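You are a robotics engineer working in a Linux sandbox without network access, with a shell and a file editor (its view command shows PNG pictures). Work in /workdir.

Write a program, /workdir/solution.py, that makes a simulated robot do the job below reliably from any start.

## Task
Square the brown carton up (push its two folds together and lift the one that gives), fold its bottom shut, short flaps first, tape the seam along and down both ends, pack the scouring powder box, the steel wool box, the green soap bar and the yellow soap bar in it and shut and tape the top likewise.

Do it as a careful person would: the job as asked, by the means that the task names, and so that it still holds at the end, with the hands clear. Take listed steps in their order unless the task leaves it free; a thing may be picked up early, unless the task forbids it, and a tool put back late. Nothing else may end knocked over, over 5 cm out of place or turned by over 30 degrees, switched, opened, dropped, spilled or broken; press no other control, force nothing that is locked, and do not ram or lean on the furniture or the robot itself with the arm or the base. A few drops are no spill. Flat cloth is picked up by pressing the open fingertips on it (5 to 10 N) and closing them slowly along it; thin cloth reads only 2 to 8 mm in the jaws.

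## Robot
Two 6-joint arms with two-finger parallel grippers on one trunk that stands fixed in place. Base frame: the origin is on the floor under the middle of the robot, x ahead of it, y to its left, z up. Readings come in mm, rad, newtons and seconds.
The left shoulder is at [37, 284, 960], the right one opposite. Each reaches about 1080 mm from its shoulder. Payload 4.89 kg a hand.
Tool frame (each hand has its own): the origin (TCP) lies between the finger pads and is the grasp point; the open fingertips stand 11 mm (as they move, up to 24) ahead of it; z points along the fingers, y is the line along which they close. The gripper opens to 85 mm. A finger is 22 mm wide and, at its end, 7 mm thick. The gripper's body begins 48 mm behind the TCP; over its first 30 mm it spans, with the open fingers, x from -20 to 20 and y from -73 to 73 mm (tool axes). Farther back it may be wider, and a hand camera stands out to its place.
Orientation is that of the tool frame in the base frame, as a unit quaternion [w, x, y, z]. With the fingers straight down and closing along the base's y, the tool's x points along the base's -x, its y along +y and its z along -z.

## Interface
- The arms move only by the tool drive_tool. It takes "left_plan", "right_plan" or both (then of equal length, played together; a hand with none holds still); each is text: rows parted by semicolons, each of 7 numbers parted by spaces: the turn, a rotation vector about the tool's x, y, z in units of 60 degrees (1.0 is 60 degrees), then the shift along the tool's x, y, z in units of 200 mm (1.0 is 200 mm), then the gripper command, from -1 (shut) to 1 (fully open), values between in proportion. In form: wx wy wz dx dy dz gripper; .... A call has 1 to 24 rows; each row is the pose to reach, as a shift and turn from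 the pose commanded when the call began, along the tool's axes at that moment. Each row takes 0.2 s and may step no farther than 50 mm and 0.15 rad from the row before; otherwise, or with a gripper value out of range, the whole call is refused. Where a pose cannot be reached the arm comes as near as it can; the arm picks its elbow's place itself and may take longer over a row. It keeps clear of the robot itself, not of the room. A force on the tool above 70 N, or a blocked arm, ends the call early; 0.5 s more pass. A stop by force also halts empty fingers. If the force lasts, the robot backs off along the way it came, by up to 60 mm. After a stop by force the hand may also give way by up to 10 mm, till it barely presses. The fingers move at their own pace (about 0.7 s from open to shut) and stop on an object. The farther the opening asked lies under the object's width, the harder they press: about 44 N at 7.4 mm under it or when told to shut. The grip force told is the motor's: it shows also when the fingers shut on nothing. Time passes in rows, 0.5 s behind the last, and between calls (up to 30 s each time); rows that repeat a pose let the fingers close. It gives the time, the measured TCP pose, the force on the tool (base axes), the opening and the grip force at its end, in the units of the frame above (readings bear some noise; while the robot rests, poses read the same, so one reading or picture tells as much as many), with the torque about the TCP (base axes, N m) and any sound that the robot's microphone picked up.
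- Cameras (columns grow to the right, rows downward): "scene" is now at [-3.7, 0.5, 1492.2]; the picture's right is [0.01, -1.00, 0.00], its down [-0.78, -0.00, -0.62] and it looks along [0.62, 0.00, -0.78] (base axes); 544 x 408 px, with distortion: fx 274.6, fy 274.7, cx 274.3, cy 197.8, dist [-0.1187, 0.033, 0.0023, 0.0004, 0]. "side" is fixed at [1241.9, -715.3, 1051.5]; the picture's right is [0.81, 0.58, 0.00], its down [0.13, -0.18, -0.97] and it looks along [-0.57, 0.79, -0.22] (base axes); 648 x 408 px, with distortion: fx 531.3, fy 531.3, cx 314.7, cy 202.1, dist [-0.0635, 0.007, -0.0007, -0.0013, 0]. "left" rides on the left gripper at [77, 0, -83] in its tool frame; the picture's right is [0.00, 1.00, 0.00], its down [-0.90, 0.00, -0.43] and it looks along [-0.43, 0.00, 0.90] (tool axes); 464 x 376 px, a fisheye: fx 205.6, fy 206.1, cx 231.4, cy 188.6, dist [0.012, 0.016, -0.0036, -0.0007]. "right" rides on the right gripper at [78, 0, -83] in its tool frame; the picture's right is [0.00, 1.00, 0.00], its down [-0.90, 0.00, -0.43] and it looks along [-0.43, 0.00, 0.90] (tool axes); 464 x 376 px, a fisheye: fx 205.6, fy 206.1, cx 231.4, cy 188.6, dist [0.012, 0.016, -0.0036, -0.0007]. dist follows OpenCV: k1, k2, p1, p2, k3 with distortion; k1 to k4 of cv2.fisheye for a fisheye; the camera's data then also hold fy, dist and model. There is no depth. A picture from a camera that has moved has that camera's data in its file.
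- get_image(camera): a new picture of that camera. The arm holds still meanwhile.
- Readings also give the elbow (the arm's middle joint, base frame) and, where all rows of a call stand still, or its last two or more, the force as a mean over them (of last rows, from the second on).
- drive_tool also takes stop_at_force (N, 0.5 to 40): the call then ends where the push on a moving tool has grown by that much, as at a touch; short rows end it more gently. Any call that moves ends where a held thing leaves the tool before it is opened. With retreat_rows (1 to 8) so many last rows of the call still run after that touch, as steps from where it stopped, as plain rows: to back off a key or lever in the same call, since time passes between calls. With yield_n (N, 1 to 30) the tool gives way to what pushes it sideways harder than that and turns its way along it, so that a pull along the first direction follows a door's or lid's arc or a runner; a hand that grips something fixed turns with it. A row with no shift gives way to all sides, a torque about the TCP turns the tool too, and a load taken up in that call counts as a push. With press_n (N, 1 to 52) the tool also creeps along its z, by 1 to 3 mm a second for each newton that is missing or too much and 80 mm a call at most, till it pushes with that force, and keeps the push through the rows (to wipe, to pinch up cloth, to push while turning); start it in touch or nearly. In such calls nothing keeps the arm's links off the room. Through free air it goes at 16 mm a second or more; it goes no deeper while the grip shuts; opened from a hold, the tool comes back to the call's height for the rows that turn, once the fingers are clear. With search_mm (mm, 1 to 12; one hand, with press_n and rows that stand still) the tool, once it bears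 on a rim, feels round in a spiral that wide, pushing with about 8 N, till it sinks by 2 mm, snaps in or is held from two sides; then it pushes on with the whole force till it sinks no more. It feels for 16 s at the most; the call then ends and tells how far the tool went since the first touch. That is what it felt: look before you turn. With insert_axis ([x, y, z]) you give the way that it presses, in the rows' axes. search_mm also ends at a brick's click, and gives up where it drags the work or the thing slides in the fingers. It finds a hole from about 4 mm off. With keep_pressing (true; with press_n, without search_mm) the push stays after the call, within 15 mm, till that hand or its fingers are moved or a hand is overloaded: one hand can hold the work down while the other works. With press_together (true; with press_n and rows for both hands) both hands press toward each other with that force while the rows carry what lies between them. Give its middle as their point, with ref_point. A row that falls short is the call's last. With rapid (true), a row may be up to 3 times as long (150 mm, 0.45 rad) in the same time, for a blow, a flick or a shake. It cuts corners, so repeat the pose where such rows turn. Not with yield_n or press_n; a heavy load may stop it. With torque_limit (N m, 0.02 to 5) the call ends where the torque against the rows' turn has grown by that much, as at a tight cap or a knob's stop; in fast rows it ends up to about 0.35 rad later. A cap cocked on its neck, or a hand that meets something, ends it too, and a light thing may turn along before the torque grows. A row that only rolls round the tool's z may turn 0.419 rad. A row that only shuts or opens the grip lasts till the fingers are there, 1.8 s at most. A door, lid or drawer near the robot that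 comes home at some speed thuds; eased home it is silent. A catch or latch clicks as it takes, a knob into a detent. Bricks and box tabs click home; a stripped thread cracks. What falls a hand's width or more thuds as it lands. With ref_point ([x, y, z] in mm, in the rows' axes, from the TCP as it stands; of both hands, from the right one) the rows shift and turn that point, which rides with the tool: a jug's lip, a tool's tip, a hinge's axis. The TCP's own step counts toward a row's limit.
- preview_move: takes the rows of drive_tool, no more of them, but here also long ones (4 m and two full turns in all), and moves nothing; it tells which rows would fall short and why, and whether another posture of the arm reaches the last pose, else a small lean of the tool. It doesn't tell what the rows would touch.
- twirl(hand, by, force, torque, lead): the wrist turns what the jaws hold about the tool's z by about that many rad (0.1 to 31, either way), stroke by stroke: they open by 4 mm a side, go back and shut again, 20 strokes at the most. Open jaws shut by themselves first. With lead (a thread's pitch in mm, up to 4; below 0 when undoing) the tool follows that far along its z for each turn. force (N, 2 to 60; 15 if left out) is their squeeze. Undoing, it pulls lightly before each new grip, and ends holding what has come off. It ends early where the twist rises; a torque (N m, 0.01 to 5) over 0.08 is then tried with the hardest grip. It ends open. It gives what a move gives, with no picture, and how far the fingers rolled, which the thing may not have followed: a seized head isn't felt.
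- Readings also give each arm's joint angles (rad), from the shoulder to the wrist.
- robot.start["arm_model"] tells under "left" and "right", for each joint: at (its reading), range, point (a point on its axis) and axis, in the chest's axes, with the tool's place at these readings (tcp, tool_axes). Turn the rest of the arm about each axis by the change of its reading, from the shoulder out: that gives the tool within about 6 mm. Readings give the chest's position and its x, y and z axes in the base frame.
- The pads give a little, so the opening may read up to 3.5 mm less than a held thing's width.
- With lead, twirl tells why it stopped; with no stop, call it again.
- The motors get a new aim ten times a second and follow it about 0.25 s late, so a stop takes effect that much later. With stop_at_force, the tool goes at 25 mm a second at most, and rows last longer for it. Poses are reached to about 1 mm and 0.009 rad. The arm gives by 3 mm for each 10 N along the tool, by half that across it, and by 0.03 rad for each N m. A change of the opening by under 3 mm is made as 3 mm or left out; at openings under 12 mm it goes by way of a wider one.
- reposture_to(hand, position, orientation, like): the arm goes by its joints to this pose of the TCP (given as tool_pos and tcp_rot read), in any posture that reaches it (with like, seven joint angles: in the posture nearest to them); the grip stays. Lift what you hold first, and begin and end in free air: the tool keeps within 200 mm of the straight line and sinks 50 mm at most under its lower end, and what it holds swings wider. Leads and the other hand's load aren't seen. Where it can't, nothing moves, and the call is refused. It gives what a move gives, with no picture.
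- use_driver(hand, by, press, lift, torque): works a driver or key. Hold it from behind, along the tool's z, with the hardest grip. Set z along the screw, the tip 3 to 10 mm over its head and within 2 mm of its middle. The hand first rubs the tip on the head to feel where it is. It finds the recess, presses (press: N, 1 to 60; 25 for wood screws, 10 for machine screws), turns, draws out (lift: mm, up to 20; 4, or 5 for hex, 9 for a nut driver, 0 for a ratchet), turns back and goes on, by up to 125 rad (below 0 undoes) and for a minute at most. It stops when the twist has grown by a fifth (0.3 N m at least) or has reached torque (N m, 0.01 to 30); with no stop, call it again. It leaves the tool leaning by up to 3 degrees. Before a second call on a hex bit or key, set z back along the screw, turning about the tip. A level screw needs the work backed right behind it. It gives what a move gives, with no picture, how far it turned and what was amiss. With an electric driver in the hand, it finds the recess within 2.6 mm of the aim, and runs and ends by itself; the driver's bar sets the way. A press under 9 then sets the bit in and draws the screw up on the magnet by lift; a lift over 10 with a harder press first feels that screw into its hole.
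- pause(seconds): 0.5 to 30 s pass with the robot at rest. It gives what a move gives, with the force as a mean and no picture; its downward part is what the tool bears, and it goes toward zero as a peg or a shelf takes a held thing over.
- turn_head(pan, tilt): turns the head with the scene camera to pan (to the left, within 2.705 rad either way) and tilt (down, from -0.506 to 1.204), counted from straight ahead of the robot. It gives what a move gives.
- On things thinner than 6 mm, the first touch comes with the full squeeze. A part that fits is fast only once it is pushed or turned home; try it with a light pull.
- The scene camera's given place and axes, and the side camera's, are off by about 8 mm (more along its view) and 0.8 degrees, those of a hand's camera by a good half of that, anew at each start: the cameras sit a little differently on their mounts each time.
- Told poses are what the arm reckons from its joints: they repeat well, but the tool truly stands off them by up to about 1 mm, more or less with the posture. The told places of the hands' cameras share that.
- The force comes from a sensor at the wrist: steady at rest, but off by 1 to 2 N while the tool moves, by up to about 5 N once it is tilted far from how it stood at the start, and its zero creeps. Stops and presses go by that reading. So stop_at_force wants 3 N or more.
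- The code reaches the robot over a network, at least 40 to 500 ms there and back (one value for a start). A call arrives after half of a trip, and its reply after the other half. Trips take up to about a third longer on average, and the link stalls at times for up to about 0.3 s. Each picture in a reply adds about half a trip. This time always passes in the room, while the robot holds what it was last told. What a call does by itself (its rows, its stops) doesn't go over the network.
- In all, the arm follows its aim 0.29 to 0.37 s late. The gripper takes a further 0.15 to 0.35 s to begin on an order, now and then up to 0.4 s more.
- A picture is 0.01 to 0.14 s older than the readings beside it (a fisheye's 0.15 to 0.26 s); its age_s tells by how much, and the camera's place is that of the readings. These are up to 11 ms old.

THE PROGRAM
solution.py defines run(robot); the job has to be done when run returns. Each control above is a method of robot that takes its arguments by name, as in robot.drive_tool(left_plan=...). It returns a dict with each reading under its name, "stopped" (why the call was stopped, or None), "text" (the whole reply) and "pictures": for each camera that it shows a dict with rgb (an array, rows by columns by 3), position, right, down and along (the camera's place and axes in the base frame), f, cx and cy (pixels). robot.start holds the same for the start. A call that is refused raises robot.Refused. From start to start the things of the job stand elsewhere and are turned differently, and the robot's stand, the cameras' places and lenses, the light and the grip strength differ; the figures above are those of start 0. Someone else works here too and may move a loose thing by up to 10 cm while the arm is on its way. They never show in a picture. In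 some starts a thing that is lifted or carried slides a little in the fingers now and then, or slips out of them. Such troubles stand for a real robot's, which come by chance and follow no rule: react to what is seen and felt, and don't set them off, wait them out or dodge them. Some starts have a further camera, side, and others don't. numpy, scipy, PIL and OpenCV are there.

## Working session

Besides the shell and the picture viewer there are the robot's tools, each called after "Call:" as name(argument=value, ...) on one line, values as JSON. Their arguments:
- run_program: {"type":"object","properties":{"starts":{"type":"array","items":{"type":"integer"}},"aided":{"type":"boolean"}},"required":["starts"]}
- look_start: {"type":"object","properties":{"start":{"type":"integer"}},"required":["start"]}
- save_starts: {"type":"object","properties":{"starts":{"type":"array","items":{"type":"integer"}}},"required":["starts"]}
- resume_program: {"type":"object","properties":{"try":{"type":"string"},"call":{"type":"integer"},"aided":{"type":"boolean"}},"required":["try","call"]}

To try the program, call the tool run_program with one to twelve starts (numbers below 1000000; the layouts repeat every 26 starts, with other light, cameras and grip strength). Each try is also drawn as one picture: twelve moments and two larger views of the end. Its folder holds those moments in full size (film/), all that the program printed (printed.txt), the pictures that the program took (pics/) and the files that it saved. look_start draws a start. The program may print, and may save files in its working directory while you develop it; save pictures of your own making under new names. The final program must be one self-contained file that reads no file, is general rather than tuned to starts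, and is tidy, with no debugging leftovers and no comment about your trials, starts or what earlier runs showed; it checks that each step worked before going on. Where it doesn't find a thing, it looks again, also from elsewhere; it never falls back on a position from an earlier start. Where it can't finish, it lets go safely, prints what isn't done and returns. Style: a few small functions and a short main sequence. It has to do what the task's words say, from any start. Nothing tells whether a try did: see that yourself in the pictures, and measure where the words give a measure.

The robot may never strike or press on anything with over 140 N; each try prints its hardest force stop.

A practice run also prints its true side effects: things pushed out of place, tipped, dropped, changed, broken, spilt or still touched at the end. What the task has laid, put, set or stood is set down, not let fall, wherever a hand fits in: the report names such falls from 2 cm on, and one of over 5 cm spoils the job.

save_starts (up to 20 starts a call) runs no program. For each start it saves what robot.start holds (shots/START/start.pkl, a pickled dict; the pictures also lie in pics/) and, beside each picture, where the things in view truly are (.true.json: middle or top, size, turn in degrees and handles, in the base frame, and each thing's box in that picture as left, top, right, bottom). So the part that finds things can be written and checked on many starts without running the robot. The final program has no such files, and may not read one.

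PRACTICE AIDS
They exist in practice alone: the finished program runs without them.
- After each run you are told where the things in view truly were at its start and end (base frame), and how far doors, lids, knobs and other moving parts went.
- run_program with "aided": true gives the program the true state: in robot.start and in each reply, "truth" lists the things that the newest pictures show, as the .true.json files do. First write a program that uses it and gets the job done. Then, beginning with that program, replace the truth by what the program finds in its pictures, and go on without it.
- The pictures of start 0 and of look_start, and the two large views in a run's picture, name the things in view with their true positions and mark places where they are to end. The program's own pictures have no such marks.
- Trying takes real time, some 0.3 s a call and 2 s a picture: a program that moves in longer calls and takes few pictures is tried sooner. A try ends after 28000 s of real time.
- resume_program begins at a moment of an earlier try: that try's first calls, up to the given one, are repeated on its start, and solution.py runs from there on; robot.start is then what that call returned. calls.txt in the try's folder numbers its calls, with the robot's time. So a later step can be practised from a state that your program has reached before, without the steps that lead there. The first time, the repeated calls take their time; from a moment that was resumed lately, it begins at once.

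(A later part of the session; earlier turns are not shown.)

```bash
cd /workdir && cat src/c_things.py
```

```text
# ---------------------------------------------------------------- what the things look like

PADS = [face for side in (43.2, -43.2) for face in (
    np.array([(x, side, z) for x, z in ((11, -25.3), (11, 6.7), (8, 11), (-8, 11), (-11, 6.7), (-11, -25.3))]),
    plate((11, side, -25.3), (0, 0.16 * side, 0), (0, 0, 32)))]

GOODS = {'scouring powder box': ((22, 9, 0.44), (100, 55, 38)),
         'steel wool box': ((268, 22, 0.26), (80, 55, 36)),
         'green soap bar': ((144, 34, 0.26), (85, 52, 30)),
         'yellow soap bar': ((62, 18, 0.34), (85, 52, 30))}
TABLE, TRAY, FLAT = (1200, 800, 0), (210, 260, 13), (370, 253, 8)
LEAFLET = plate((-210, 0, 0), (420, 0, 0), (0, 124, 265))
TRAY_FLOOR = 4

# The tape gun lies on its side plate; x points to its head, z is up.
HUB, ROLLER, NECK, TAIL = np.array([(36, 7, 53.5), (141.5, -50.5, 29), (-20, -19, 29), (-122, -19, 29)])
HANDLE = block((-152, -29, 14), (-27, -9, 44))
GUN = HANDLE + [disc(*HUB, 37)]

# Its skin, as rings of points that stand for like areas: colour, points, outward normals.
RING = disc(0, 0, 0, 1)
GUN_SKIN = ([(RED, (x, -19, 29) + RING[:, ::-1] * (0, 11, 16), RING[:, ::-1]) for x in range(-148, -30, 16)]
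            + [(like, HUB + radius * RING, Z) for like, radius in ((RED, 15), (RED, 30), (AMBER, 42), (AMBER, 50))]
            + [(AMBER, HUB - down * Z + 54 * RING, RING) for down in range(3, 48, 7)]
            + [(AMBER, ROLLER + up * Z + 12 * RING, RING) for up in (-14, 14)]
            + [(AMBER, (36, 7, 4) + 46 * RING[1:8], -Z)]
            + [(steel, disc(x, -8 - x / 5, 0, 30 - x / 6), -Z) for x in (-20, 15, 50, 85)])

# The erected carton's frame lies amid its walls; x runs along its seams, z toward its top.
OUTSIDE = np.array([114, 79, 52.5])
TUBE, OPEN_BOX, SHUT_BOX = ((-OUTSIDE - bottom * Z, OUTSIDE + top * Z) for bottom, top in ((74, 74), (0, 74), (0, 0)))
LYING, UPSIDE_DOWN = turn(X, -90), turn(X, 180)

COVERS = {'robot': [((-200, -560, 650), (170, 560, 800)), ((-10, -490, 800), (130, 490, 1020)),
                    ((-110, -45, 800), (10, 45, 1420)), ((-150, -100, 1450), (60, 100, 1650))],
          'table': [((-600, -400, -60), (600, 400, 0))],
          'clutter, wall and shelf': [((-600, 130, 0), (600, 400, 65)), ((-1500, 400, -700), (1500, 600, 1500)),
                                      ((-600, 60, 715), (900, 420, 1500))],
          'leaflet': [((-210, 0, 0), (210, 100, 297))],
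          'tray': [((-105, -130, 0), (105, 130, 15))],
          'flat carton': [((0, -127, 0), (370, 127, 12)), ((370, -65, 0), (410, 65, 12))],
          'gun': [((-20, -62, 0), (154, 62, 58)), ((-153, -30, 0), (-20, -8, 46))],
          **{name: [((-a / 2, -b / 2, 0), (a / 2, b / 2, c))] for name, (_, (a, b, c)) in GOODS.items()}}


def rectangle(length, width, z=0):
    return plate((-length / 2, -width / 2, z), (length, 0, 0), (0, width, 0))


def box(size):
    return block((-size[0] / 2, -size[1] / 2, 0), (size[0] / 2, size[1] / 2, size[2]))


def patch(like, length, width, margin):
    """The pattern of a rectangle that has a look which its surroundings lack."""
    share = length * width / ((length + 2 * margin) * (width + 2 * margin))
    return [(like, rectangle(length, width), 1 / (1 - share)),
            (like, rectangle(length + 2 * margin, width + 2 * margin), -1 / (1 - share))]


def best_fit(pictures, shape, guess, spread, like, **options):
    """The best of several fits from guesses round the given one."""
    guesses = guess + np.random.default_rng(1).standard_normal((5, len(guess))) * spread * 0.8
    return max((fit(pictures, shape, g, spread, like, **options) for g in [guess, *guesses]), key=first)


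def camera_correction(picture, tool):
    """How far a hand camera truly sits from its told place, in its own axes, judged by the open finger pads."""
    score, offset = best_fit([picture], lambda *offset: [at(tool @ shift(offset), face) for face in PADS],
                             np.zeros(3), (4, 4, 5), dark, contrast=1, pitch=2)
    return score, picture.axes @ tool[:3, :3] @ -offset


def settle(pictures, faces, height, guess, spread, like, **options):
    """Fits the faces of a rigid thing that stands at a height; gives the edge score and its frame."""
    score, (x, y, yaw) = best_fit(pictures, lambda x, y, yaw: [at(level(x, y, height, yaw), f) for f in faces],
                                  guess, spread, like, **options)
    return score, level(x, y, height, yaw)


def find_table(pictures, table):
    _, guess = spot(pictures, table, patch(BROWN, *TABLE[:2], 60), range(0, 180, 3), (950, 0), 700)
    return settle(pictures, [rectangle(*TABLE)], table, guess, (20, 20, 2), BROWN, contrast=0.5, pitch=25)


def find_leaflet(pictures, table):
    foot = [(white, plate((-205, 0, 0), (410, 0, 0), (0, 20, 0)), 1),
            (BROWN, plate((-250, -30, 0), (500, 0, 0), (0, 22, 0)), 1)]
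    _, guess = spot(pictures, table[2, 3] + 5, foot, range(0, 360, 4), table[:3, 3], 280)
    return settle(pictures, [LEAFLET], table[2, 3], guess, (25, 25, 4), white, contrast=0.7, pitch=15)


def find_tray(pictures, height, near, within):
    _, guess = spot(pictures, height + 8, patch(BLUE, *TRAY[:2], 25), range(0, 180, 6), near, within)
    return settle(pictures, [rectangle(*TRAY)], height, guess, (12, 12, 5), BLUE)


def find_flat_carton(pictures, height, near, within):
    """The flat carton's frame has its origin on fold A, the one nearer to the slots, and x toward fold C."""
    _, guess = spot(pictures, height + 8, patch(card, *FLAT[:2], 25), range(0, 180, 5), near, within)
    score, middle = settle(pictures, [rectangle(*FLAT)], height, guess, (14, 14, 5), BROWN, contrast=1)

    def slots(frame):
        across = [[(150 + d, y, 9) for d in range(-14, 15)] for y in (*range(-115, -55, 4), *range(58, 118, 4))]
        light = np.vstack([picture.colours(at(frame, across)).mean(-1) for picture in pictures])
        return np.nansum(np.minimum(1 - light.min(1) / np.minimum(light[:, 0], light[:, -1]), 0.4))

    return score, max((middle @ turn(Z, a) @ shift(-FLAT[0] / 2, 0, 0) for a in (0, 180)), key=slots)


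def find_gun(pictures, height, near, within):
    pattern = [(RED, disc(*HUB, 32), 0.5), (AMBER, disc(*HUB, 54), 0.5), (AMBER, disc(*HUB, 37), -0.25),
               (RED, plate((-150, -36, 0), (120, 0, 0), (0, 34, 0)), 0.5)]
    _, guess = spot(pictures, height + 50, pattern, range(0, 360, 8), near, within)
    return settle(pictures, GUN, height, guess, (10, 10, 8), RED, pitch=4)


def grounded(attitude):
    """The frame of the gun, raised or lowered till it rests on z = 0."""
    return shift(-min(at(attitude, points)[:, 2].min() for _, points, _ in GUN_SKIN) * Z) @ attitude


def find_fallen_gun(pictures, height, near, within):
    """Finds the gun on whichever of its four sides it rests, by where the colours of its skin show."""
    def merit(rest, rows):
        T, total = np.swapaxes(levels(rows, height) @ rest, 1, 2)[..., :3], 0
        for picture, (like, points, normals) in itertools.product(pictures, GUN_SKIN):
            points, normals = points @ T[:, :3] + T[:, 3:], np.atleast_2d(normals) @ T[:, :3]
            facing = np.maximum(dot(normals, unit(picture.eye - points)), 0)
            total += np.mean(facing * (like(picture.colours(points)) - 0.4), 1) / len(pictures)
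        return total

    pattern, found = [(RED, plate((-130, -17, 0), 120 * X, 34 * Y), 1), (AMBER, disc(60, 0, 0, 60), 1)], []
    _, (x, y, yaw) = spot(pictures, height + 40, pattern, range(0, 360, 15), near, within)
    for (pitch, roll), turned in itertools.product(((0, 0), (-1, 180), (-21.5, -90), (-6, 90)), range(0, 360, 90)):
        rest = grounded(turn(Y, pitch) @ turn(X, roll) @ shift(-NECK))
        score, row = search(functools.partial(merit, rest), (x, y, yaw + turned), (35, 35, 25), 10)
        found.append((score, levels([row], height)[0] @ rest))
    return max(found, key=first)


def find_good(name, pictures, height, near, within):
    """A good has a coloured wrapper with a white label on top; what shows none of its colour scores low."""
    (hue, width, saturation), size = GOODS[name]
    colour, top = tint(hue, width, saturation), np.array(size[:2])

    def wrapper(colours):
        return np.maximum(tint(hue, width, 0.6 * saturation)(colours), white(colours) * ramp(hsv(colours)[2], 0.7, 0.9))

    pattern = 3 * patch(colour, *top + 10, 30) + patch(wrapper, *top, 12) + [(white, rectangle(*top - 16), 0.7)]
    _, guess = spot(pictures, height + TRAY_FLOOR + size[2], pattern, range(0, 180, 10), near, within)
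    score, frame = settle(pictures, box(size), height + TRAY_FLOOR, guess, (8, 8, 8), wrapper, contrast=0.7, pitch=4)
    inside = at(frame, np.random.default_rng(0).uniform(*COVERS[name][0], (1, 400, 3)))
    coloured = max(colour(picture.colours(inside)).mean() for picture in pictures)
    return score * np.interp(coloured, [0, 0.04], [0.4, 1]), frame


def carton_faces(frame, extent, corner=90, thickness=4):
    """The walls with their open flaps, and the ends that are shut; corner is the angle at fold A."""
    slant, both = turn(Z, -corner), 2 * thickness / (1 + abs(cosd(corner)))
    along, across = 220 * X + both * at(slant, Y), 150 * at(slant, X) - both * Y
    low, high = (plate(end[2] * Z - (along + across) / 2, along, across) for end in extent)
    walls = [np.array([low[i - 1], low[i], high[i], high[i - 1]]) for i in range(4)]
    return [at(frame, face) for face in walls + [end for end in (low, high) if abs(end[0, 2]) == OUTSIDE[2]]]


def rested(frame, extent, height, corner=90):
    """The frame of the carton, raised or lowered till its lowest point is at a height."""
    return shift(0, 0, height - np.min(carton_faces(frame, extent, corner), (0, 1))[2]) @ frame


def find_carton(pictures, height, guess, extent, corner, doubt):
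    """Fits the carton on the side that the guess rests on; doubt is how far place and corner may be off."""
    def frame(x, y, yaw, corner):
        return rested(shift(x, y, 0) @ turn(Z, yaw, guess[:3, 3]) @ guess, extent, height, corner)

    score, numbers = best_fit(pictures, lambda *numbers: carton_faces(frame(*numbers), extent, numbers[3], 1.5),
                              np.array([0, 0, 0, corner]), (doubt[0], doubt[0], doubt[0] / 3, doubt[1]),
                              BROWN, contrast=1)
    return score, frame(*numbers), numbers[3]
```

```bash
cd /workdir && cat src/d_arm.py src/e_bot.py
```

```text
# ---------------------------------------------------------------- the arms' shape and reach

L, R = 'left', 'right'
OTHER = {L: R, R: L}
MIRROR = {L: np.array([1, -1, 1]), R: np.ones(3)}
SHOULDER = np.array([60, -420, 960])
UPPER_ARM, FOREARM, WRIST_ASIDE, WRIST_ON, HAND = 425, 392, 134, 100, 242
JOINT_RANGE = np.array([[-1.2, -1.0, 0.0, -1.1, 0.15, -3.05], [1.6, 1.9, 2.8, 4.7, 2.9, 3.05]])
HAND_CAMERA = np.array([77, 0, -83])
PARKED = {L: pose((440, 330, 1090), (0.45, -0.3, -0.85), -X), R: pose((470, -420, 1090), (0.45, 0.3, -0.85), -X)}


def ahead(opening):
    """How far the fingertips stand ahead of the TCP."""
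    return np.interp(opening, [0, 20, 40, 60, 85], [24, 23.5, 21.3, 18, 11])


def arm_plane(swing):
    zero = 0 * swing
    return np.stack([np.cos(swing), np.sin(swing), zero], -1), np.stack([-np.sin(swing), np.cos(swing), zero], -1)


def joints_for(side, T):
    """Joint angles for tool poses, and the slack in reach and joint range (below 0: not reachable)."""
    x, z, place = (T[..., :3, i] * MIRROR[side] for i in (0, 2, 3))
    wrist = place - HAND * z - SHOULDER
    radius = np.maximum(norm(wrist[..., :2], axis=-1), WRIST_ASIDE)
    swing = np.arctan2(wrist[..., 1], wrist[..., 0]) - np.arcsin(WRIST_ASIDE / radius)
    out, aside = arm_plane(swing)
    link = unit(np.cross(z, aside))
    end = wrist - WRIST_ON * link - WRIST_ASIDE * aside
    bend = np.arccos(np.clip((dot(end, end) - UPPER_ARM ** 2 - FOREARM ** 2) / (2 * UPPER_ARM * FOREARM), -1, 1))
    lift = np.arctan2(dot(end, out), end[..., 2]) - np.angle(UPPER_ARM + FOREARM * np.exp(1j * bend))
    nod = (lift + bend + np.arctan2(link[..., 2], dot(link, out)) + 1.33) % (2 * np.pi) - 1.33
    roll = np.arctan2(dot(np.cross(x, link), z), -dot(link, x))
    joints = np.stack([swing, lift, bend, nod, np.arccos(np.clip(dot(z, aside), -1, 1)), roll], -1)
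    in_range = np.minimum(joints - JOINT_RANGE[0], JOINT_RANGE[1] - joints).min(-1)
    return joints, np.min([UPPER_ARM + FOREARM - 1 - norm(end, axis=-1), 200 * in_range, radius - 200], 0)


def in_reach(side, T):
    """A tool pose, leaned toward the shoulder by the few degrees that the arm may need to reach it."""
    axis = np.cross(Z, SHOULDER * MIRROR[side] - T[:3, 3])
    leaned = np.array([turn(axis, angle, T[:3, 3]) @ T for angle in range(15)])
    return leaned[np.argmax(joints_for(side, leaned)[1] > 0)]


def links(side, joints):
    """Tool poses for joint angles, and the centres of the spheres that cover the arm."""
    swing, lift, bend, nod, tilt, roll = np.moveaxis(joints[..., None], -2, 0)
    out, aside = arm_plane(swing[..., 0])
    upper, fore, link = (np.sin(a) * out + np.cos(a) * Z for a in (lift, lift + bend, lift + bend - nod + np.pi / 2))
    elbow = SHOULDER + UPPER_ARM * upper
    end = elbow + FOREARM * fore
    z = np.cross(aside, link) * np.sin(tilt) + aside * np.cos(tilt)
    x = -link * np.cos(roll) - np.cross(z, link) * np.sin(roll)
    x, z, place = (v * MIRROR[side] for v in (x, z, end + WRIST_ASIDE * aside + WRIST_ON * link + HAND * z))
    T = np.zeros(x.shape[:-1] + (4, 4)) + np.eye(4)
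    T[..., :3, :] = np.stack([x, np.cross(z, x), z, place], -1)
    centres = ([elbow + 145 * aside - d * upper for d in (0, 90, 180)] + [end - d * fore for d in range(65, 400, 65)]
               + [end + d * aside for d in (-10, 55)] + [end + WRIST_ASIDE * aside + d * link for d in (-15, 45)])
    return T, np.stack(centres, -2) * MIRROR[side]


ARM_RADII = [75, 60, 55, 45, 45, 45, 45, 55, 62, 50, 45, 50, 45]


def hand_spheres(opening):
    """Rows of x, y, z and radius in the tool frame: first the fingers, then the body, the wrist and the camera."""
    half, tip = opening / 2, ahead(opening)
    finger = [(6, half + 4, tip - 5, 5), (-6, half + 4, tip - 5, 5), (0, half + 6, tip - 24, 10),
              (0, half + 14, tip - 48, 15), (0, 48 + half / 5, -60, 18), (0, 20, -66, 22)]
    return np.array([(x, y * s, z, r) for x, y, z, r in finger for s in (1, -1)]
                    + [(0, 0, z, 43) for z in (-110, -155, -200)]
                    + [(0, 0, -255, 50), (85, 0, -92, 27), (55, 0, -118, 18), (-48, 0, -107, 25)])


def body(side, joints, opening, load=()):
    """Centres and radii of the spheres that cover an arm, its hand and what that holds."""
    T, arm = links(side, joints)
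    hand = np.vstack([hand_spheres(opening), *load])
    centres = hand[:, :3] @ np.swapaxes(T[..., :3, :3], -1, -2) + T[..., None, :3, 3]
    return np.concatenate([centres, arm], -2), np.r_[hand[:, 3], ARM_RADII]


def clearance(spheres, solids):
    """The least distance from spheres to solids, each given as frame, low corner, high corner."""
    least = np.inf
    for frame, low, high in solids:
        local = at(inv(frame), spheres[0])
        beyond = np.maximum(np.subtract(low, local), local - high)
        least = np.minimum(least, norm(np.maximum(beyond, 0), axis=-1) + np.minimum(beyond.max(-1), 0) - spheres[1])
    return least.min(-1)


def separation(one, other):
    squares = dot(one[0], one[0])[..., None] + dot(other[0], other[0])[..., None, :]
    distances = np.sqrt(abs(squares - 2 * one[0] @ np.swapaxes(other[0], -1, -2)))
    return (distances - one[1][:, None] - other[1]).min((-1, -2))


def polyline(corners, steps):
    shares = np.linspace(0, 1, steps + 1)[1:, None]
    points = corners[..., :-1, None, :] + shares * np.diff(corners, axis=-2)[..., None, :]
    return points.reshape(corners.shape[:-2] + (-1, corners.shape[-1]))


def route(start, goal, room):
    """Joint angles that lead from start to goal such that room(joints), the clearance, stays ample; or None."""
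    ends = room(np.array([start, goal]))
    lever = np.array([700, 700, 500, 300, 300, 120])

    def corners(detours):
        via = detours[:, :12].reshape(-1, 2, 6) + detours[:, None, 12:18]
        via += [start, goal] + np.clip(detours[:, 18:, None], 0, 1) * [goal - start, start - goal]
        return np.concatenate([via[:, :1] * 0 + start, via, via[:, :1] * 0 + goal], 1)

    def lack(path):
        wanted = [min(e, 35) + norm((path - q) * lever, axis=-1) / 6 for e, q in zip(ends, (start, goal))]
        return np.maximum(np.minimum(np.minimum(*wanted), 35) - room(path), 0).max(-1)

    def merit(detours):
        way = corners(detours)
        return -norm(np.diff(way, axis=1) * lever, axis=-1).sum(1) - 40 * lack(polyline(way, 12))

    straight = np.r_[np.zeros(18), 0.3, 0.3]
    for wide, rounds in ((0, 0), (0.12, 8), (0.3, 14), (0.5, 20)):
        detour = search(merit, straight, [wide / 2] * 12 + [wide] * 6 + [0.3] * 2, rounds)[1] if wide else straight
        path = polyline(corners(detour[None])[0], 40)
        if lack(path) < 5 or wide and room(path).min() > min(12, ends.min() - 3):
            return path
    return None


# ---------------------------------------------------------------- driving the robot


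class Trouble(Exception):
    """A step did not work."""


Load = collections.namedtuple('Load', 'name frame grasp spheres')


def tool_pose(reply, side):
    T = shift(reply[side + '_tool_pos'])
    T[:3, :3] = Rotation.from_quat(np.roll(reply[side + '_tcp_rot'], -1)).as_matrix()
    return T


class Bot:
    """The robot, with the poses last commanded and what is known of the things round it."""

    def __init__(self, robot):
        self.robot, self.reply = robot, robot.start
        self.aim = {side: self.tool(side) for side in (L, R)}
        self.opening = {side: min(85, self.width(side)) for side in (L, R)}
        self.loads = {}
        self.corrections = dict.fromkeys((L, R, 'scene'), (0, 0, 0))
        self.idle, self.holding_down = {L, R}, set()
        self.solids = {}
        self.note('robot', np.eye(4))
        self.sounds, self.gun_home, self.failures = '', None, 0
        self.table = 740  # the usual height of a table, till it is felt

    def tool(self, side):
        return tool_pose(self.reply, side)

    def width(self, side):
        return self.reply[side + '_gripper_width']

    def force(self, side):
        return np.array(self.reply[side + '_wrist_force'])

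    def look(self, camera):
        return Picture(self.robot.get_image(camera=camera)['pictures'][camera], self.corrections[camera])

    def drive(self, rows, **options):
        """Plays a list of poses for each hand that moves. After a stop, a hand that holds flaps presses anew."""
        def text(side, T):
            step = inv(self.aim[side]) @ T
            numbers = (*rotvec(step) / np.radians(60), *step[:3, 3] / 200, self.opening[side] / 42.5 - 1)
            return ' '.join(f'{n:.5f}' for n in numbers)

        plans = {side + '_plan': '; '.join(text(side, T) for T in poses) for side, poses in rows.items()}
        try:
            self.reply = self.robot.drive_tool(**plans, **options)
        except self.robot.Refused as refusal:
            raise Trouble(f'a move was refused ({refusal})') from refusal
        self.sounds += self.reply.get('heard', '')
        stopped = self.reply['stopped'] or ''
        arrived = all(close(self.tool(side), poses[-1], 10, 5) for side, poses in rows.items())
        if not stopped and not arrived and any('out of reach' in key for key in self.reply):
            stopped = 'a pose is out of reach'
        pressing_rows = {side: [self.aim[side]] for side in self.holding_down - set(rows)}
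        for side in (L, R):
            self.aim[side] = self.tool(side) if stopped else rows.get(side, [self.aim[side]])[-1]
        if stopped and pressing_rows:
            self.drive(pressing_rows)
        return stopped

    def move(self, paths, openings=(), pace=45, hold=0, **options):
        """Takes hands together through their poses, at pace mm a row. Tells whether a touch ended it."""
        self.opening.update(openings)
        self.idle -= set(paths)
        paths = {side: [self.aim[side]] + [in_reach(side, T) for T in np.reshape(path, (-1, 4, 4))]
                 for side, path in paths.items()}
        rows = {side: [] for side in paths}
        for legs in zip(*(zip(path, path[1:]) for path in paths.values())):
            count = 1 + int(np.max([np.divide(gap(*leg), (pace, min(8.2, pace / 3))) for leg in legs]))
            for side, leg in zip(paths, legs):
                rows[side] += [between(*leg, (i + 1) / count) for i in range(count)]
        rows = {side: poses + poses[-1:] * hold for side, poses in rows.items()}
        while any(rows.values()):
            stopped, done = self.drive({side: poses[:24] for side, poses in rows.items()}, **options), 24
            self.check_loads(stopped)
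            if 'as much as was asked' in stopped:
                return True
            if 'held thing left' in stopped:
                done = int(stopped.split()[3]) - 1
            elif stopped:
                raise Trouble(stopped)
            rows = {side: poses[done:] for side, poses in rows.items()}
        return False

    def check_loads(self, stopped):
        for side, load in list(self.loads.items()):
            empty = self.width(side) < 10 or self.reply[side + '_gripper_force'] < 3
            if empty or 'held thing left' in stopped and side + ' hand' in stopped:
                del self.loads[side]
                self.note(load.name, shift((self.aim[side] - load.frame @ load.grasp)[:3, 3] * (1, 1, 0)) @ load.frame)
                raise Trouble(f'the {load.name} slipped out of the hand')

    def grip(self, side, opening):
        self.move({side: self.aim[side]}, {side: opening}, hold=2)
        return self.width(side)

    def back_off(self, *sides, by=60):
        self.move({side: self.aim[side] @ shift(0, 0, -by) for side in sides})
        self.idle |= set(sides)

    def rise(self, side, by=60):
        self.move({side: shift(by * Z) @ self.aim[side]})

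    def note(self, name, frame, boxes=None):
        """Keeps where a thing is, and the boxes that cover it."""
        self.solids[name] = [(frame, low, high) for low, high in boxes or COVERS[name]]
        return frame

    def frame(self, name):
        return self.solids[name][0][0]

    def free_hands(self):
        return [side for side in (L, R) if side not in self.holding_down and side not in self.loads]

    def obstacles(self, *without):
        return [solid for name, parts in self.solids.items() if name not in without for solid in parts]

    def joints(self, side):
        return joints_for(side, self.aim[side])[0]

    def spheres(self, side, joints=None):
        load = self.loads[side].spheres if side in self.loads else ()
        return body(side, self.joints(side) if joints is None else joints, self.opening[side], load)

    def room(self, side, joints):
        """The clearance of an arm at these joint angles from all things and from the other arm."""
        spheres = self.spheres(side, joints)
        return np.minimum(clearance(spheres, self.obstacles()), separation(spheres, self.spheres(OTHER[side])))

    def travel(self, side, goal, opening=None):
        """Takes a hand through free air to a pose. An idle arm that is in its way is parked first."""
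        other = OTHER[side]
        if opening is not None:
            self.opening[side] = opening
        end, slack = joints_for(side, in_reach(side, goal))
        if other in self.idle and separation(self.spheres(side, np.linspace(self.joints(side), end, 9)),
                                             self.spheres(other)).min() < 30:
            self.idle -= {side}
            self.park(other)
        path = route(self.joints(side), end, lambda joints: self.room(side, joints)) if slack > -8 else None
        if path is None:
            raise Trouble(f'there is no free way for the {side} arm')
        poses, kept = links(side, path)[0], [self.aim[side]]
        for T, after in zip(poses, poses[1:]):
            if not close(kept[-1], after, 45, 8.2):
                kept.append(T)
        self.move({side: kept[1:] + [goal]})

    def park(self, *sides):
        for side in sides:
            if not close(self.aim[side], PARKED[side], 5, 5):
                self.travel(side, PARKED[side])
```

```bash
cd /workdir && cat src/f_poses.py src/g_plan.py
```

```text
# ---------------------------------------------------------------- how the hands stand in each step
#
# A stance is a tool pose with an opening. A beat holds the stances of the hands at one moment.
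# Squaring is told in the frame of fold A: the folds A, B and C lie at x = 0, 220 and 370.
# Folding and taping are told in the frame of the rim: between the long flaps' creases, x along the seam.

GRASP = shift(-42, -19, 29) @ turn(Y, -30) @ pose((0, 0, 0), -Z, X)


def gun_load(grasp):
    """The spheres that cover the gun, in the frame of the tool that holds it."""
    return np.c_[at(inv(grasp), [(36, 7, 29), (120, -40, 29), (-90, -19, 29), (-135, -19, 29)]), [58, 40, 22, 22]]


def leaning(toward, angle):
    """Where the fingers point when the hand leans toward a side."""
    return -Z * cosd(angle) - toward * sind(angle)


def tips_on(place, normal, z, x, opening):
    """The stance in which both fingertips just touch a surface."""
    T = pose(place, z, x)
    return shift(11 * abs(T[:3, 0] @ normal) * normal) @ T @ shift(0, 0, -ahead(opening)), opening


def pressing(place, toward, lean, opening):
    return tips_on(place, Z, leaning(toward, lean), toward, opening)


def behind_fold(lean, off=0):
    return pose((-3 - off, 0, 1.5 + 22 * sind(lean)), leaning(-X, lean), -X) @ shift(11, 0, -ahead(40)), 40


def against_fold(x, z, lean=0):
    return pose((x, 0, z), leaning(-X, lean), X) @ shift(11, 0, 10 - ahead(40)), 40


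def lifting_fold(angle, ease=0):
    """Follows fold C when the end wall has risen by an angle, pushing it toward fold A."""
    fold = np.array([220 + 150 * cosd(angle), 150 * sind(angle)])
    x, z = fold + unit(fold) * (ease + np.interp(angle, [7, 12, 20, 40, 90], [-19, -13, -8, -3, 3]))
    return against_fold(x, z + np.interp(angle, [30, 90], [4.5, -0.5]), np.degrees(np.arctan2(*fold[::-1])) - 3)


def pushing_wall(angle):
    reach, rise = (150, -4) if angle < 90 else (135, 14 - 4 * cosd(angle))
    return against_fold(220 + reach * cosd(angle) + 4 * sind(angle), reach * sind(angle) + rise,
                        np.interp(angle, [35, 70], [-25, 0]))


def pinning_flap(y=-110, z=4):
    return pressing((150, y, z), -Y, 42, 40)


def on_flap(outward, angle, reach):
    """A point of the outer face of the flap on one side, and that face's normal."""
    crease = outward * (112, 77, 0) - 4 * abs(outward[0]) * Z
    normal = outward * cosd(angle) + Z * sind(angle)
    return crease + reach * (Z * cosd(angle) - outward * sind(angle)) + 2 * normal, normal


def folding(outward, angle, reach, opening):
    return tips_on(*on_flap(outward, angle, reach), leaning(outward, 35), outward, opening)


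def hooking_flap(angle, reach):
    """The open hand hooks the far short flap with the inside of a finger."""
    T = pose(on_flap(X, angle, reach)[0], leaning(X, np.interp(angle, [0, 60], [10, 0])), -Y)
    return shift(-22 * Y) @ T @ shift(0, 42.5, -ahead(85)), 85


def folding_short_flaps(angle):
    return {L: folding(-X, angle + 0.1 * max(angle - 50, 0), 47, 60), R: hooking_flap(angle, 40)}


def spanning_flaps(z=-2):
    return pressing((0, -22, z), -Y, 0, 85)


def pinching_flap(angle):
    return turn(X, angle, (0, 77, 0)) @ pose((-97, 77, 55), leaning(-X, 55), -X), 40


def straddling_seam(z=2):
    return pressing((-65, 0, z), -X, 20, 75)


def beside_seam(z=2):
    return pressing((0, 52, z), Y, 40, 60)


def rolling(x, z, pitch):
    """The gun stands over the seam with its roller's axis at x, z and its head pitched down."""
    return pose((x, 0, z), -Y, (cosd(pitch), 0, -sind(pitch))) @ shift(-ROLLER) @ GRASP, 0


def holding_tail(pivot, twist):
    """A grasp of the end of the gun's handle, swung by an angle out of line with it."""
    return turn(Y, pivot, TAIL) @ pose(TAIL - 7 * X, X, twist * Z)


def raising_tail(frame, grasp):
    """The way of a hand that raises the handle's end till the gun, pivoting in the fingers, hangs from it."""
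    return [shift(265 * (1 - cosd(a)) * frame[:3, 0] + 265 * sind(a) * Z) @ frame @ grasp for a in (12, 30, 50, 66, 76)]


def hugging(normal, aside, swing, cone):
    """Both fingertips on a wall, in the carton's own frame; the hand lies on a cone round the wall's normal."""
    z = -normal * cosd(cone) + (Z * cosd(swing) + np.cross(normal, Z) * sind(swing)) * sind(cone)
    return tips_on(normal * OUTSIDE + aside * abs(np.cross(normal, Z)), normal, z, normal, 40)


HUGS = {tuple(normal): np.array([[hugging(normal, aside, swing, cone)[0] for swing in range(0, 360, 12)
                                  for cone in (35, 48, 60, 68)] for aside in (-35, 0, 35)])
        for normal in (X, -X, Y, -Y)}
FLAT_TOUCHES = [pressing((220, 0, 13), toward, lean, 85) for toward in (X, -X) for lean in (0, 15, 30)]
GUN_TOUCHES = [pressing(HUB + out * toward, toward, lean, opening)
               for out, opening in ((10, 55), (18, 46), (23, 38), (27, 32), (31, 26))
               for toward in (at(turn(Z, angle), X) for angle in range(40, 200, 10)) for lean in (30, 40, 48, 55)]
ROLL_GRASPS = np.array([level(36, 7, 27, round_by) @ shift(-42 * X) @ turn(Z, lean) @ pose((0, 0, 0), X, twist * Y)
                        for round_by in range(0, 360, 15) for lean in (-30, 0, 30) for twist in (1, -1)])
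SQUARING = ([{L: behind_fold(0), R: against_fold(385, 12)}, {L: behind_fold(27), R: lifting_fold(86)}]
            + [{L: pinning_flap(), R: pushing_wall(angle)} for angle in (30, 80, 135)])
FOLDING = ([{**folding_short_flaps(-25), R: hooking_flap(-10, 70)}, folding_short_flaps(-25), folding_short_flaps(90)]
           + [{L: stance, R: spanning_flaps()}
              for stance in (pinching_flap(0), pinching_flap(55), folding(Y, 10, 55, 60))]
           + [{L: folding(Y, 90, 55, 60), R: stance} for stance in (spanning_flaps(100), folding(-Y, -25, 55, 40))]
           + [{L: straddling_seam(60), R: folding(-Y, 90, 55, 40)}])
TAPING = ([{L: straddling_seam(), R: rolling(*place)} for place in ((140, -55, 93), (126, 20, 93), (60, 12, 90))]
          + [{L: beside_seam(), R: rolling(*place)}
             for place in ((0, 12, 75), (-132, 3, 30), (-122, -55, 25), (-170, -40, 54))])


# ---------------------------------------------------------------- choosing places and holds


def least(margins):
    """A soft minimum, so that the second tightest margin counts too."""
    return -12 * np.logaddexp.reduce(np.array(margins) / -12)


def ease(bot, side, poses, opening, without=(), load=()):
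    """The spare reach and room, in mm, for an array of tool poses. Only the fingers may come down to table and tray."""
    joints, margin = joints_for(side, poses)
    near = margin > -30
    centres, radii = body(side, joints[near], opening, load)
    margin[near] = least([margin[near], clearance((centres, radii), bot.obstacles('table', 'tray', *without)),
                          clearance((centres[:, 8:], radii[8:]), bot.solids['table'] + bot.solids['tray'])])
    return margin


def ease_along(bot, side, poses, opening, without=()):
    """The same for ways of the tool; the first axis of poses runs along them."""
    jerk = abs(np.diff(joints_for(side, poses)[0], axis=0)).max((0, -1))
    return np.minimum(ease(bot, side, poses, opening, without).min(0), 200 * (1.4 - jerk))


def beat_margins(bot, frames, beats, without=()):
    margins = []
    for beat in beats:
        stances = [(side, frames @ T, width, () if width else gun_load(GRASP)) for side, (T, width) in beat.items()]
        margins += [ease(bot, side, poses, opening, without, load) for side, poses, opening, load in stances]
        margins.append(separation(*(body(side, joints_for(side, poses)[0], opening, load)
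                                    for side, poses, opening, load in stances)) + 10)
    return margins


def stand_margins(bot, frames, faces, footing, without):
    """How far a thing's faces keep from other things, and how far its footing lies within the table."""
    def placed(frames, points):
        return points @ np.swapaxes(frames[:, :3, :3], 1, 2) + frames[:, None, :3, 3]

    edges = edge_points(faces, point_counts(faces, 14))[0]
    feet = placed(inv(bot.frame('table')) @ frames, footing)
    pillars = [(frame, low - 100 * Z, high + 100 * Z) for frame, low, high in bot.obstacles('table', *without)]
    return [clearance((placed(frames, edges), 0), pillars), (np.divide(TABLE, 2) - abs(feet))[..., :2].min((1, 2))]


def passage_margin(bot, name, goals, faces):
    """How far a thing keeps from the others while it is slid to each of the goals."""
    ways = np.array([between(bot.frame(name), goal, share) for goal in goals for share in (0.25, 0.5, 0.75)])
    return stand_margins(bot, ways, faces, faces[0], [name])[0].reshape(-1, 3).min(1)


def best_place(bot, margins, guess):
    """The level frame near a guess that leaves the widest margins; the guess itself if that is nearly as good."""
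    def merit(rows):
        return least(margins(levels(rows, bot.table))) - norm((rows - row) * (1, 1, 3), axis=1) / 40

    row = np.array([*guess[:2, 3], yaw_of(guess)])
    highest, best = search(merit, row, (60, 60, 30), 9, 300)
    return levels([best if highest > merit(row[None])[0] + 4 else row], bot.table)[0]


def squaring_place(bot):
    def margins(frames):
        return (beat_margins(bot, frames, SQUARING, ['flat carton'])
                + stand_margins(bot, frames, outline, plate((0, -115, 0), 200 * X, 180 * Y), ['flat carton'])
                + [passage_margin(bot, 'flat carton', frames, outline[:1]) + 20])

    outline = [plate((0, -127, 4), 370 * X, 254 * Y), plate((-25, -30, 4), 432 * X, 60 * Y)]
    return best_place(bot, margins, bot.frame('flat carton'))


def working_place(bot, rim):
    """Where the carton can be shut and taped, its rim being at a height."""
    def margins(frames):
        return (beat_margins(bot, frames @ shift(rim * Z), FOLDING + TAPING, ['carton', 'gun'])
                + stand_margins(bot, frames, [rectangle(228, 158, 4)], rectangle(228, 158), ['carton']))

    return best_place(bot, margins, level(*bot.frame('carton')[:3, 3], -25))


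def best_touch(bot, name, way, touches):
    """The hand and the stance with which a thing can be slid along a way; a wide stance steers it best."""
    def margins(side):
        room = clearance(body(side, joints_for(side, poses)[0], 60), bot.obstacles(name, 'table', 'tray')).min(0)
        return np.minimum(ease_along(bot, side, poses, 60, [name]), room - 16)

    poses, sides = np.array(way)[:, None] @ [T for T, _ in touches], bot.free_hands()
    merits = np.interp([margins(side) for side in sides], [-300, -2, 12, 100], [-900, 0, 4, 6])
    merits += [opening for _, opening in touches]
    hand, touch = divmod(merits.argmax(), len(touches))
    return sides[hand], touches[touch]


def grasp_margins(bot, frames):
    return [ease(bot, R, frames @ shift(up * Z) @ GRASP, 50, ['gun']) for up in (0, 40)]


def gun_margins(bot, side, poses, frames):
    """How well the gun lies in frames: free, within the right hand's grasp, and with room for a hand's poses at it."""
    room, footing = stand_margins(bot, frames, block(*COVERS['gun'][0]) + HANDLE, rectangle(160, 60), ['gun'])
    return [*(np.maximum(margin, margin / 4) for margin in grasp_margins(bot, frames)),
            *(ease(bot, side, frames @ T, 55, ['gun']) for T in poses), room - 25, footing]


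def gun_place(bot):
    """Where the right hand can take the gun up: where it lies, or else a place that it can be slid to."""
    start = bot.frame('gun')
    side, (touch, opening) = best_touch(bot, 'gun', [start, start], GUN_TOUCHES)
    if np.min(grasp_margins(bot, start[None])) > 3:
        return start
    if opening < 40:  # a narrow touch at the rim of the roll can only pull it straight
        return start @ shift(-35 * unit(touch[:3, 2] * (1, 1, 0)))
    return best_place(bot, functools.partial(gun_margins, bot, side, [touch]), start)


def laying_place(bot, poses):
    """Where the right hand can lay a fallen gun down by going through poses."""
    margins = functools.partial(gun_margins, bot, R, poses)
    places = np.array([best_place(bot, margins, bot.gun_home @ turn(Z, yaw)) for yaw in range(0, 360, 90)])
    return places[least(margins(places)).argmax()]


def carry_way(start, goal, extent, table, steps):
    return [rested(between(start, goal, share), extent, table + 10) for share in np.linspace(0, 1, steps)]


def hug_margins(bot, side, wall, frames, extent, judge):
    """How well an arm takes each hug of a wall, with its hand's body clear of the carton."""
    hugs, hand = HUGS[tuple(wall)], hand_spheres(40)[8:]
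    own = clearance((hand[:, :3] @ np.swapaxes(hugs[..., :3, :3], 2, 3) + hugs[..., None, :3, 3], hand[:, 3]),
                    [(np.eye(4), *extent)])
    return np.minimum(judge(bot, side, np.array(frames)[:, None, None] @ hugs, 40, ['carton']), own + 15)


def best_hug(bot, start, goal, extent):
    """The best way for both hands to carry the carton between them: its margin and each hand's wall and pose."""
    way, options = np.array(carry_way(start, goal, extent, bot.table, 5)), [(-1000, None)]
    passage = stand_margins(bot, way[1:-1], block(*extent), np.eye(3), ['carton'])[0].min()
    for normal in (X, -X, Y, -Y):
        if (abs(way[:, 2, :3] @ normal) < 0.3).all() and (way[:, 1, :3] @ normal > 0).all():
            walls = {L: normal, R: -normal}
            margins = {side: hug_margins(bot, side, wall, [start @ shift(25 * wall), *way, goal @ shift(25 * wall)],
                                         extent, ease_along) for side, wall in walls.items()}
            for i in range(3):
                hugs = {side: (wall, HUGS[tuple(wall)][i, margins[side][i].argmax()]) for side, wall in walls.items()}
                options.append((min(passage, *(margins[side][i].max() for side in walls)), hugs))
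    return max(options, key=first)


def likely_carries(bot, stops, extent):
    """For each pair of resting frames, the margin of the best hug that suits both."""
    table = np.full((len(stops),) * 2, -1000.0)
    for normal in (X, -X, Y, -Y):
        apt = np.flatnonzero((abs(stops[:, 2, :3] @ normal) < 0.3) & (stops[:, 1, :3] @ normal > 0.2))
        hands = [hug_margins(bot, side, wall, stops[apt] @ shift(15 * wall), extent, ease)
                 for side, wall in ((L, normal), (R, -normal))]
        for i, left, right in zip(apt, *hands):
            shared = np.minimum(np.minimum(left, hands[0]).max(2), np.minimum(right, hands[1]).max(2))
            table[i, apt] = np.maximum(table[i, apt], shared.max(1))
    return np.where(np.einsum('aij,bij->ab', stops[:, :3, :3], stops[:, :3, :3]) > 0.5, table, -1000)


def carry_plan(bot, start, goal, extent):
    """The frames in which to set the carton down on its way to the goal, that one included."""
    sides = [turn(X, angle) for angle in (0, 90, 180, 270)] + [turn(Y, angle) for angle in (90, 270)]
    rows = np.random.default_rng(0).normal([*(start + goal)[:2, 3] / 2, 0], (50, 50, 360), (900, 3))
    stops = np.array([rested(T @ sides[i % 6], extent, bot.table) for i, T in enumerate(levels(rows, 0))])
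    free = np.min(stand_margins(bot, stops, block(*extent), np.vstack(block(*SHUT_BOX)), ['carton']), 0) > 15
    stops = np.array([start, goal, goal @ turn(Z, 180), *stops[free]])
    margins, tried = likely_carries(bot, stops, extent), set()
    while True:
        widths, paths, plans = margins[0], [[0, i] for i in range(len(stops))], []
        for carries in range(1, 5):
            plans += [(min(widths[end], 20) - 5 * carries, paths[end]) for end in (1, 2)]
            onward = np.minimum(widths[:, None], margins)
            widths, paths = onward.max(0), [paths[a] + [b] for b, a in enumerate(onward.argmax(0))]
        path = max(plans)[1]
        untried = set(zip(path, path[1:])) - tried
        if not untried:
            return list(stops[path[1:]])
        for a, b in untried:
            margins[a, b] = min(margins[a, b], best_hug(bot, stops[a], stops[b], extent)[0])
        tried |= untried
```

```bash
cd /workdir && cat src/h_look.py src/j_gun.py src/z_main.py
```

```text
# ---------------------------------------------------------------- looking

FINDERS = {'tray': (find_tray, 0.4), 'flat carton': (find_flat_carton, 0.45), 'gun': (find_gun, 0.5),
           **{name: (functools.partial(find_good, name), 0.5) for name in GOODS}}


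def look_at(bot, side, target, distance, swing):
    """A picture of a target by a hand's camera, swung round by an angle from its shoulder's side."""
    if side not in bot.free_hands():
        return bot.look(side)
    home = unit((SHOULDER * MIRROR[side] - target) * (1, 1, 0))
    options = np.array(list(itertools.product(range(-60, 61, 20), range(-5, 56, 10), (0, 60, 120))))
    sights = [(leaning(at(turn(Z, swing + round_by), home), lean), distance + more) for round_by, lean, more in options]
    poses = [pose(target - far * sight, sight, home) for sight, far in sights] @ turn(Y, 13) @ shift(-HAND_CAMERA)
    joints, slack = joints_for(side, poses)
    margins = np.minimum(np.minimum(slack, bot.room(side, joints)), 45)
    bot.travel(side, poses[np.argmax(margins - abs(options - (0, 30, 0)) @ (0.1, 0.2, 0.1))],
               None if side in bot.loads else 85)
    bot.idle.add(side)
    return bot.look(side)


def views(bot, sides, target, distance):
    """Gives ever more pictures of a target, taken from elsewhere, and the share of the usual score that will do."""
    pictures = []
    for swing, share in ((0, 1), (35, 0.8), (-35, 0.7)):
        pictures += [look_at(bot, side, target, distance + 2 * abs(swing), swing) for side in sides]
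        yield pictures, share


def middle(bot, name):
    frame, low, high = bot.solids[name][0]
    return at(frame, np.add(low, high) / 2)


def locate(bot, names, distance):
    """Finds things anew, round the places where they were last."""
    target = middle(bot, names[0])
    side = min(bot.free_hands(), key=lambda s: norm(bot.aim[s][:3, 3] - target) + norm(SHOULDER * MIRROR[s] - target))
    for pictures, share in views(bot, [side], target, distance):
        found = {name: FINDERS[name][0](pictures, bot.table, middle(bot, name), 200) for name in names}
        for name, (score, frame) in found.items():
            if score > share * FINDERS[name][1]:
                bot.note(name, frame)
        names = [name for name in names if bot.frame(name) is not found[name][1]]
        if not names:
            return
    raise Trouble(f'the {names[0]} is not to be seen')


def confirm(bot, name, side):
    """Looks from where a hand is whether a thing still lies where it was found."""
    find, needed = FINDERS[name]
    score, frame = find([bot.look(side)], bot.table, middle(bot, name), 150)
    moved = gap(bot.frame(name), frame)[0] > 22
    if score > needed and not moved:
        bot.note(name, frame)
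    elif bot.failures < 2 and (moved or score < needed / 2):
        raise Trouble(f'the {name} is no longer where it was')


def locate_carton(bot, corners=(90,), doubt=2):
    """Finds the erected carton anew; gives the angle at its fold A, for which guesses and a doubt are given."""
    guess, *extent = bot.solids['carton'][0]
    for pictures, share in views(bot, (L, R), middle(bot, 'carton'), 400):
        score, frame, found = max((find_carton(pictures, bot.table, guess, extent, corner, (wide, doubt))
                                   for wide in (8, 45) for corner in corners), key=first)
        if score > share * 0.5:
            outline = np.vstack(carton_faces(np.eye(4), extent, found))
            bot.note('carton', frame, [extent, (outline.min(0), outline.max(0))])
            return found
    raise Trouble('the carton is not to be seen')


def feel_table(bot):
    """The height of the table, felt at a bare place."""
    places = at(bot.frame('table'), list(itertools.product(range(-560, 300, 30), range(-360, 130, 30), [0])))
    poses = np.array([pressing(place, -X, 15, 20)[0] for place in places])
    margins = np.array([np.minimum(ease(bot, side, poses, 20), clearance((places[:, None], 0), bot.obstacles('table')))
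                        for side in (L, R)])
    hand, best = divmod(margins.argmax(), len(places))
    side = (L, R)[hand]
    bot.travel(side, shift(40 * Z) @ poses[best], 20)
    if not bot.move({side: shift(-40 * Z) @ poses[best]}, stop_at_force=4):
        raise Trouble('the table is not to be felt')
    height = bot.table + bot.aim[side][2, 3] - poses[best, 2, 3]
    bot.rise(side)
    bot.park(side)
    return height


def map_table(bot, pictures):
    table = find_table(pictures, bot.table)[1]
    leaflet = find_leaflet(pictures, table)[1]
    if table[:3, 1] @ leaflet[:3, 1] < 0:
        table = table @ turn(Z, 180)
    bot.note('clutter, wall and shelf', bot.note('table', table))
    bot.note('leaflet', leaflet @ turn(X, -25))
    for name, (find, _) in FINDERS.items():
        near = (middle(bot, 'tray'), 150) if name in GOODS else (table[:3, 3], 600)
        bot.note(name, find(pictures[:1] if name == 'gun' else pictures, bot.table, *near)[1])


def survey(bot):
    bot.move({side: shift((1090 - bot.aim[side][2, 3]) * Z) @ bot.aim[side] for side in (L, R)})
    bot.move(PARKED)
    bot.robot.turn_head(pan=0, tilt=0.8)
    for side in (L, R):
        sights = [(Picture(bot.robot.start['pictures'][side]), tool_pose(bot.robot.start, side)),
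                  (bot.look(side), bot.tool(side))]
        bot.corrections[side] = max((camera_correction(*sight) for sight in sights), key=first)[1]
    pictures = [bot.look(camera) for camera in ('scene', L, R)]
    map_table(bot, pictures)
    bot.table = feel_table(bot)
    map_table(bot, pictures)
    locate(bot, ['tray', *GOODS], 330)


# ---------------------------------------------------------------- taking things up, and handling the tape gun


def take(bot, side, name, grasp, width, squeeze, spheres):
    """Lowers a hand onto a thing, grips it and lifts it."""
    frame = bot.frame(name)
    play_freely(bot, frame, [{side: (grasp, None)}])
    if abs(bot.grip(side, width - squeeze) - width) > 5:
        raise Trouble(f'the {name} is not between the fingers')
    bot.loads[side] = Load(name, frame, grasp, spheres)
    del bot.solids[name]
    bot.move({side: shift(50 * Z) @ bot.aim[side]}, pace=10)


def put_back(bot, side):
    """Sets what a hand holds down in its frame."""
    name, frame, grasp, _ = bot.loads[side]
    bot.travel(side, shift(40 * Z) @ frame @ grasp)
    bot.move({side: shift(-10 * Z) @ frame @ grasp}, stop_at_force=8)
    del bot.loads[side]
    bot.grip(side, bot.width(side) + 25)
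    bot.back_off(side)
    bot.note(name, frame)


def take_fallen_gun(bot, grasps, width):
    """Takes the gun up by the best of the grasps, and gives that."""
    frame = bot.frame('gun')
    margins = least([ease(bot, R, shift(up * Z) @ frame @ grasps, width + 30, ['gun']) for up in (0, 50)])
    grasp = grasps[np.argmax(np.minimum(margins, 15) - 20 * (frame @ grasps)[:, 2, 2])]
    take_stances(bot, frame, {R: (grasp, width + 30)}, up=50)
    take(bot, R, 'gun', grasp, width, width, gun_load(grasp))
    return grasp


def turn_gun_over(bot):
    """Lets a gun that lies plate up hang from the end of its handle, and lays it down the other way round."""
    fallen = bot.frame('gun')
    grasps = np.array([holding_tail(-pivot, twist) for pivot in range(35, 140, 15) for twist in (1, -1)])
    twist = -take_fallen_gun(bot, grasps, 22)[1, 1]
    grasp = holding_tail(52, twist)
    place = laying_place(bot, [grasp, *raising_tail(np.eye(4), grasp)[2::2]])
    bot.move({R: raising_tail(fallen, holding_tail(-52, twist))}, pace=15)
    bot.loads[R] = Load('gun', place, grasp, gun_load(holding_tail(0, twist)))
    bot.travel(R, raising_tail(place, grasp)[-1])
    bot.move({R: raising_tail(place, grasp)[::-1]}, pace=15)
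    bot.loads[R] = Load('gun', place, grasp, gun_load(grasp))
    put_back(bot, R)


def tip_gun(bot):
    """Takes a gun that stands on edge by its roll, and leans it over till it settles on its plate."""
    fallen = bot.frame('gun')
    leaned = grounded(turn(X, -58 * fallen[2, 1]) @ inv(level(*fallen[:3, 3], yaw_of(fallen))) @ fallen)
    grasp = take_fallen_gun(bot, ROLL_GRASPS, 51)
    bot.loads[R] = bot.loads[R]._replace(frame=laying_place(bot, [leaned @ grasp]) @ leaned)
    put_back(bot, R)


def locate_gun(bot):
    """Finds the gun anew. After a mishap it is looked for farther off and on any side, and laid on its plate."""
    if bot.failures:
        for within in (500, 150):
            *_, (pictures, _) = views(bot, [R], middle(bot, 'gun'), 300)
            score, frame = find_fallen_gun(pictures, bot.table, middle(bot, 'gun'), within)
            if score < 0.4:
                raise Trouble('the gun is not to be seen')
            bot.note('gun', frame)
        if frame[2, 2] < 0.5:
            (tip_gun if frame[2, 2] > -0.5 else turn_gun_over)(bot)
    locate(bot, ['gun'], 300)


def bring_gun_in_reach(bot):
    locate_gun(bot)
    if bot.gun_home is None:
        bot.gun_home = bot.frame('gun')
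    for _ in range(4):
        goal = gun_place(bot)
        if close(bot.frame('gun'), goal, 10, 5):
            return
        slide(bot, 'gun', goal, GUN_TOUCHES, 300)


def take_gun(bot):
    bring_gun_in_reach(bot)
    take_stances(bot, bot.frame('gun'), {R: (GRASP, 50)}, up=50)
    confirm(bot, 'gun', R)
    take_stances(bot, bot.frame('gun'), {R: (GRASP, 50)}, up=45)
    take(bot, R, 'gun', GRASP, 22, 22, gun_load(GRASP))


def gun_in_hand(bot):
    """Where the gun sits in the fingers, as the pose of the tool in the gun's frame."""
    def grasp(slide, sag, droop):
        return inv(shift(slide, 0, sag) @ turn(Y, droop, GRASP[:3, 3])) @ GRASP

    picture = bot.look(R)
    score, numbers = best_fit([picture], lambda *numbers: [at(bot.tool(R) @ inv(grasp(*numbers)), f) for f in GUN],
                              np.zeros(3), (4, 2, 4), RED, pitch=4)
    if score < 0.3:
        raise Trouble('the tape gun is not to be seen in the hand')
    return grasp(*numbers)


def put_gun_down(bot):
    if R in bot.loads:
        put_back(bot, R)
    locate_gun(bot)


def return_gun(bot):
    """Slides the tape gun back to where it lay at first."""
    locate_gun(bot)
    for _ in range(3):
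        distance, angle = gap(bot.frame('gun'), bot.gun_home)
        if distance < 38 and angle < 25:
            return
        goal = between(bot.gun_home, bot.frame('gun'), min(24 / distance, 14 / (angle + 1)))
        slide(bot, 'gun', goal, GUN_TOUCHES, 300)
    raise Trouble('the tape gun is not back in its place')


# ---------------------------------------------------------------- the job

STEPS = [('look round', survey),
         ('lay the flat carton ready', lay_carton_ready),
         ('draw the tape gun nearer', bring_gun_in_reach),
         ('square the carton up', square_carton),
         ('turn its bottom up', stand_carton, UPSIDE_DOWN, 177),
         ('bring the tape gun in reach', bring_gun_in_reach),
         ('fold the bottom flaps', fold_flaps),
         ('shut the bottom', shut_flaps, OPEN_BOX),
         ('tape the bottom', tape_seam),
         ('put the tape gun down', put_gun_down),
         ('turn the carton upright', stand_carton, np.eye(4), 103),
         *[('pack the ' + name, pack, name) for name in GOODS],
         ('bring the tape gun in reach again', bring_gun_in_reach),
         ('fold the top flaps', fold_flaps),
         ('shut the top', shut_flaps, SHUT_BOX),
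         ('tape the top', tape_seam),
         ('put the tape gun down again', put_gun_down),
         ('slide the tape gun back', return_gun),
         ('clear the hands', Bot.park, L, R)]


def withdraw(bot):
    """Draws the hands back from their work, except one that holds flaps down."""
    for side in {L, R} - bot.idle - bot.holding_down:
        with contextlib.suppress(Trouble):
            if side not in bot.loads:
                bot.grip(side, np.clip(bot.width(side) + 8, 40, 85))
            bot.back_off(side, by=25)
            bot.rise(side, max(0, bot.table + 230 - bot.aim[side][2, 3]))
        bot.idle.add(side)
    for side in list(bot.loads):
        put_back(bot, side)


def perform(bot, step, *arguments):
    """Does a step, and tries it again where it does not work."""
    for bot.failures in range(5):
        try:
            return step(bot, *arguments)
        except Trouble:
            if bot.failures == 4:
                raise
            withdraw(bot)


def let_go(bot):
    bot.holding_down.clear()
    with contextlib.suppress(Trouble):
        withdraw(bot)
        bot.park(L, R)


def run(robot):
    bot = Bot(robot)
    for done, (_, *step) in enumerate(STEPS):
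        try:
            perform(bot, *step)
        except Exception as trouble:
            let_go(bot)
            print(f'Stopped, since {trouble}. Not done:', '; '.join(name for name, *_ in STEPS[done:]))
            return
    print('The carton is packed and taped shut.')
```

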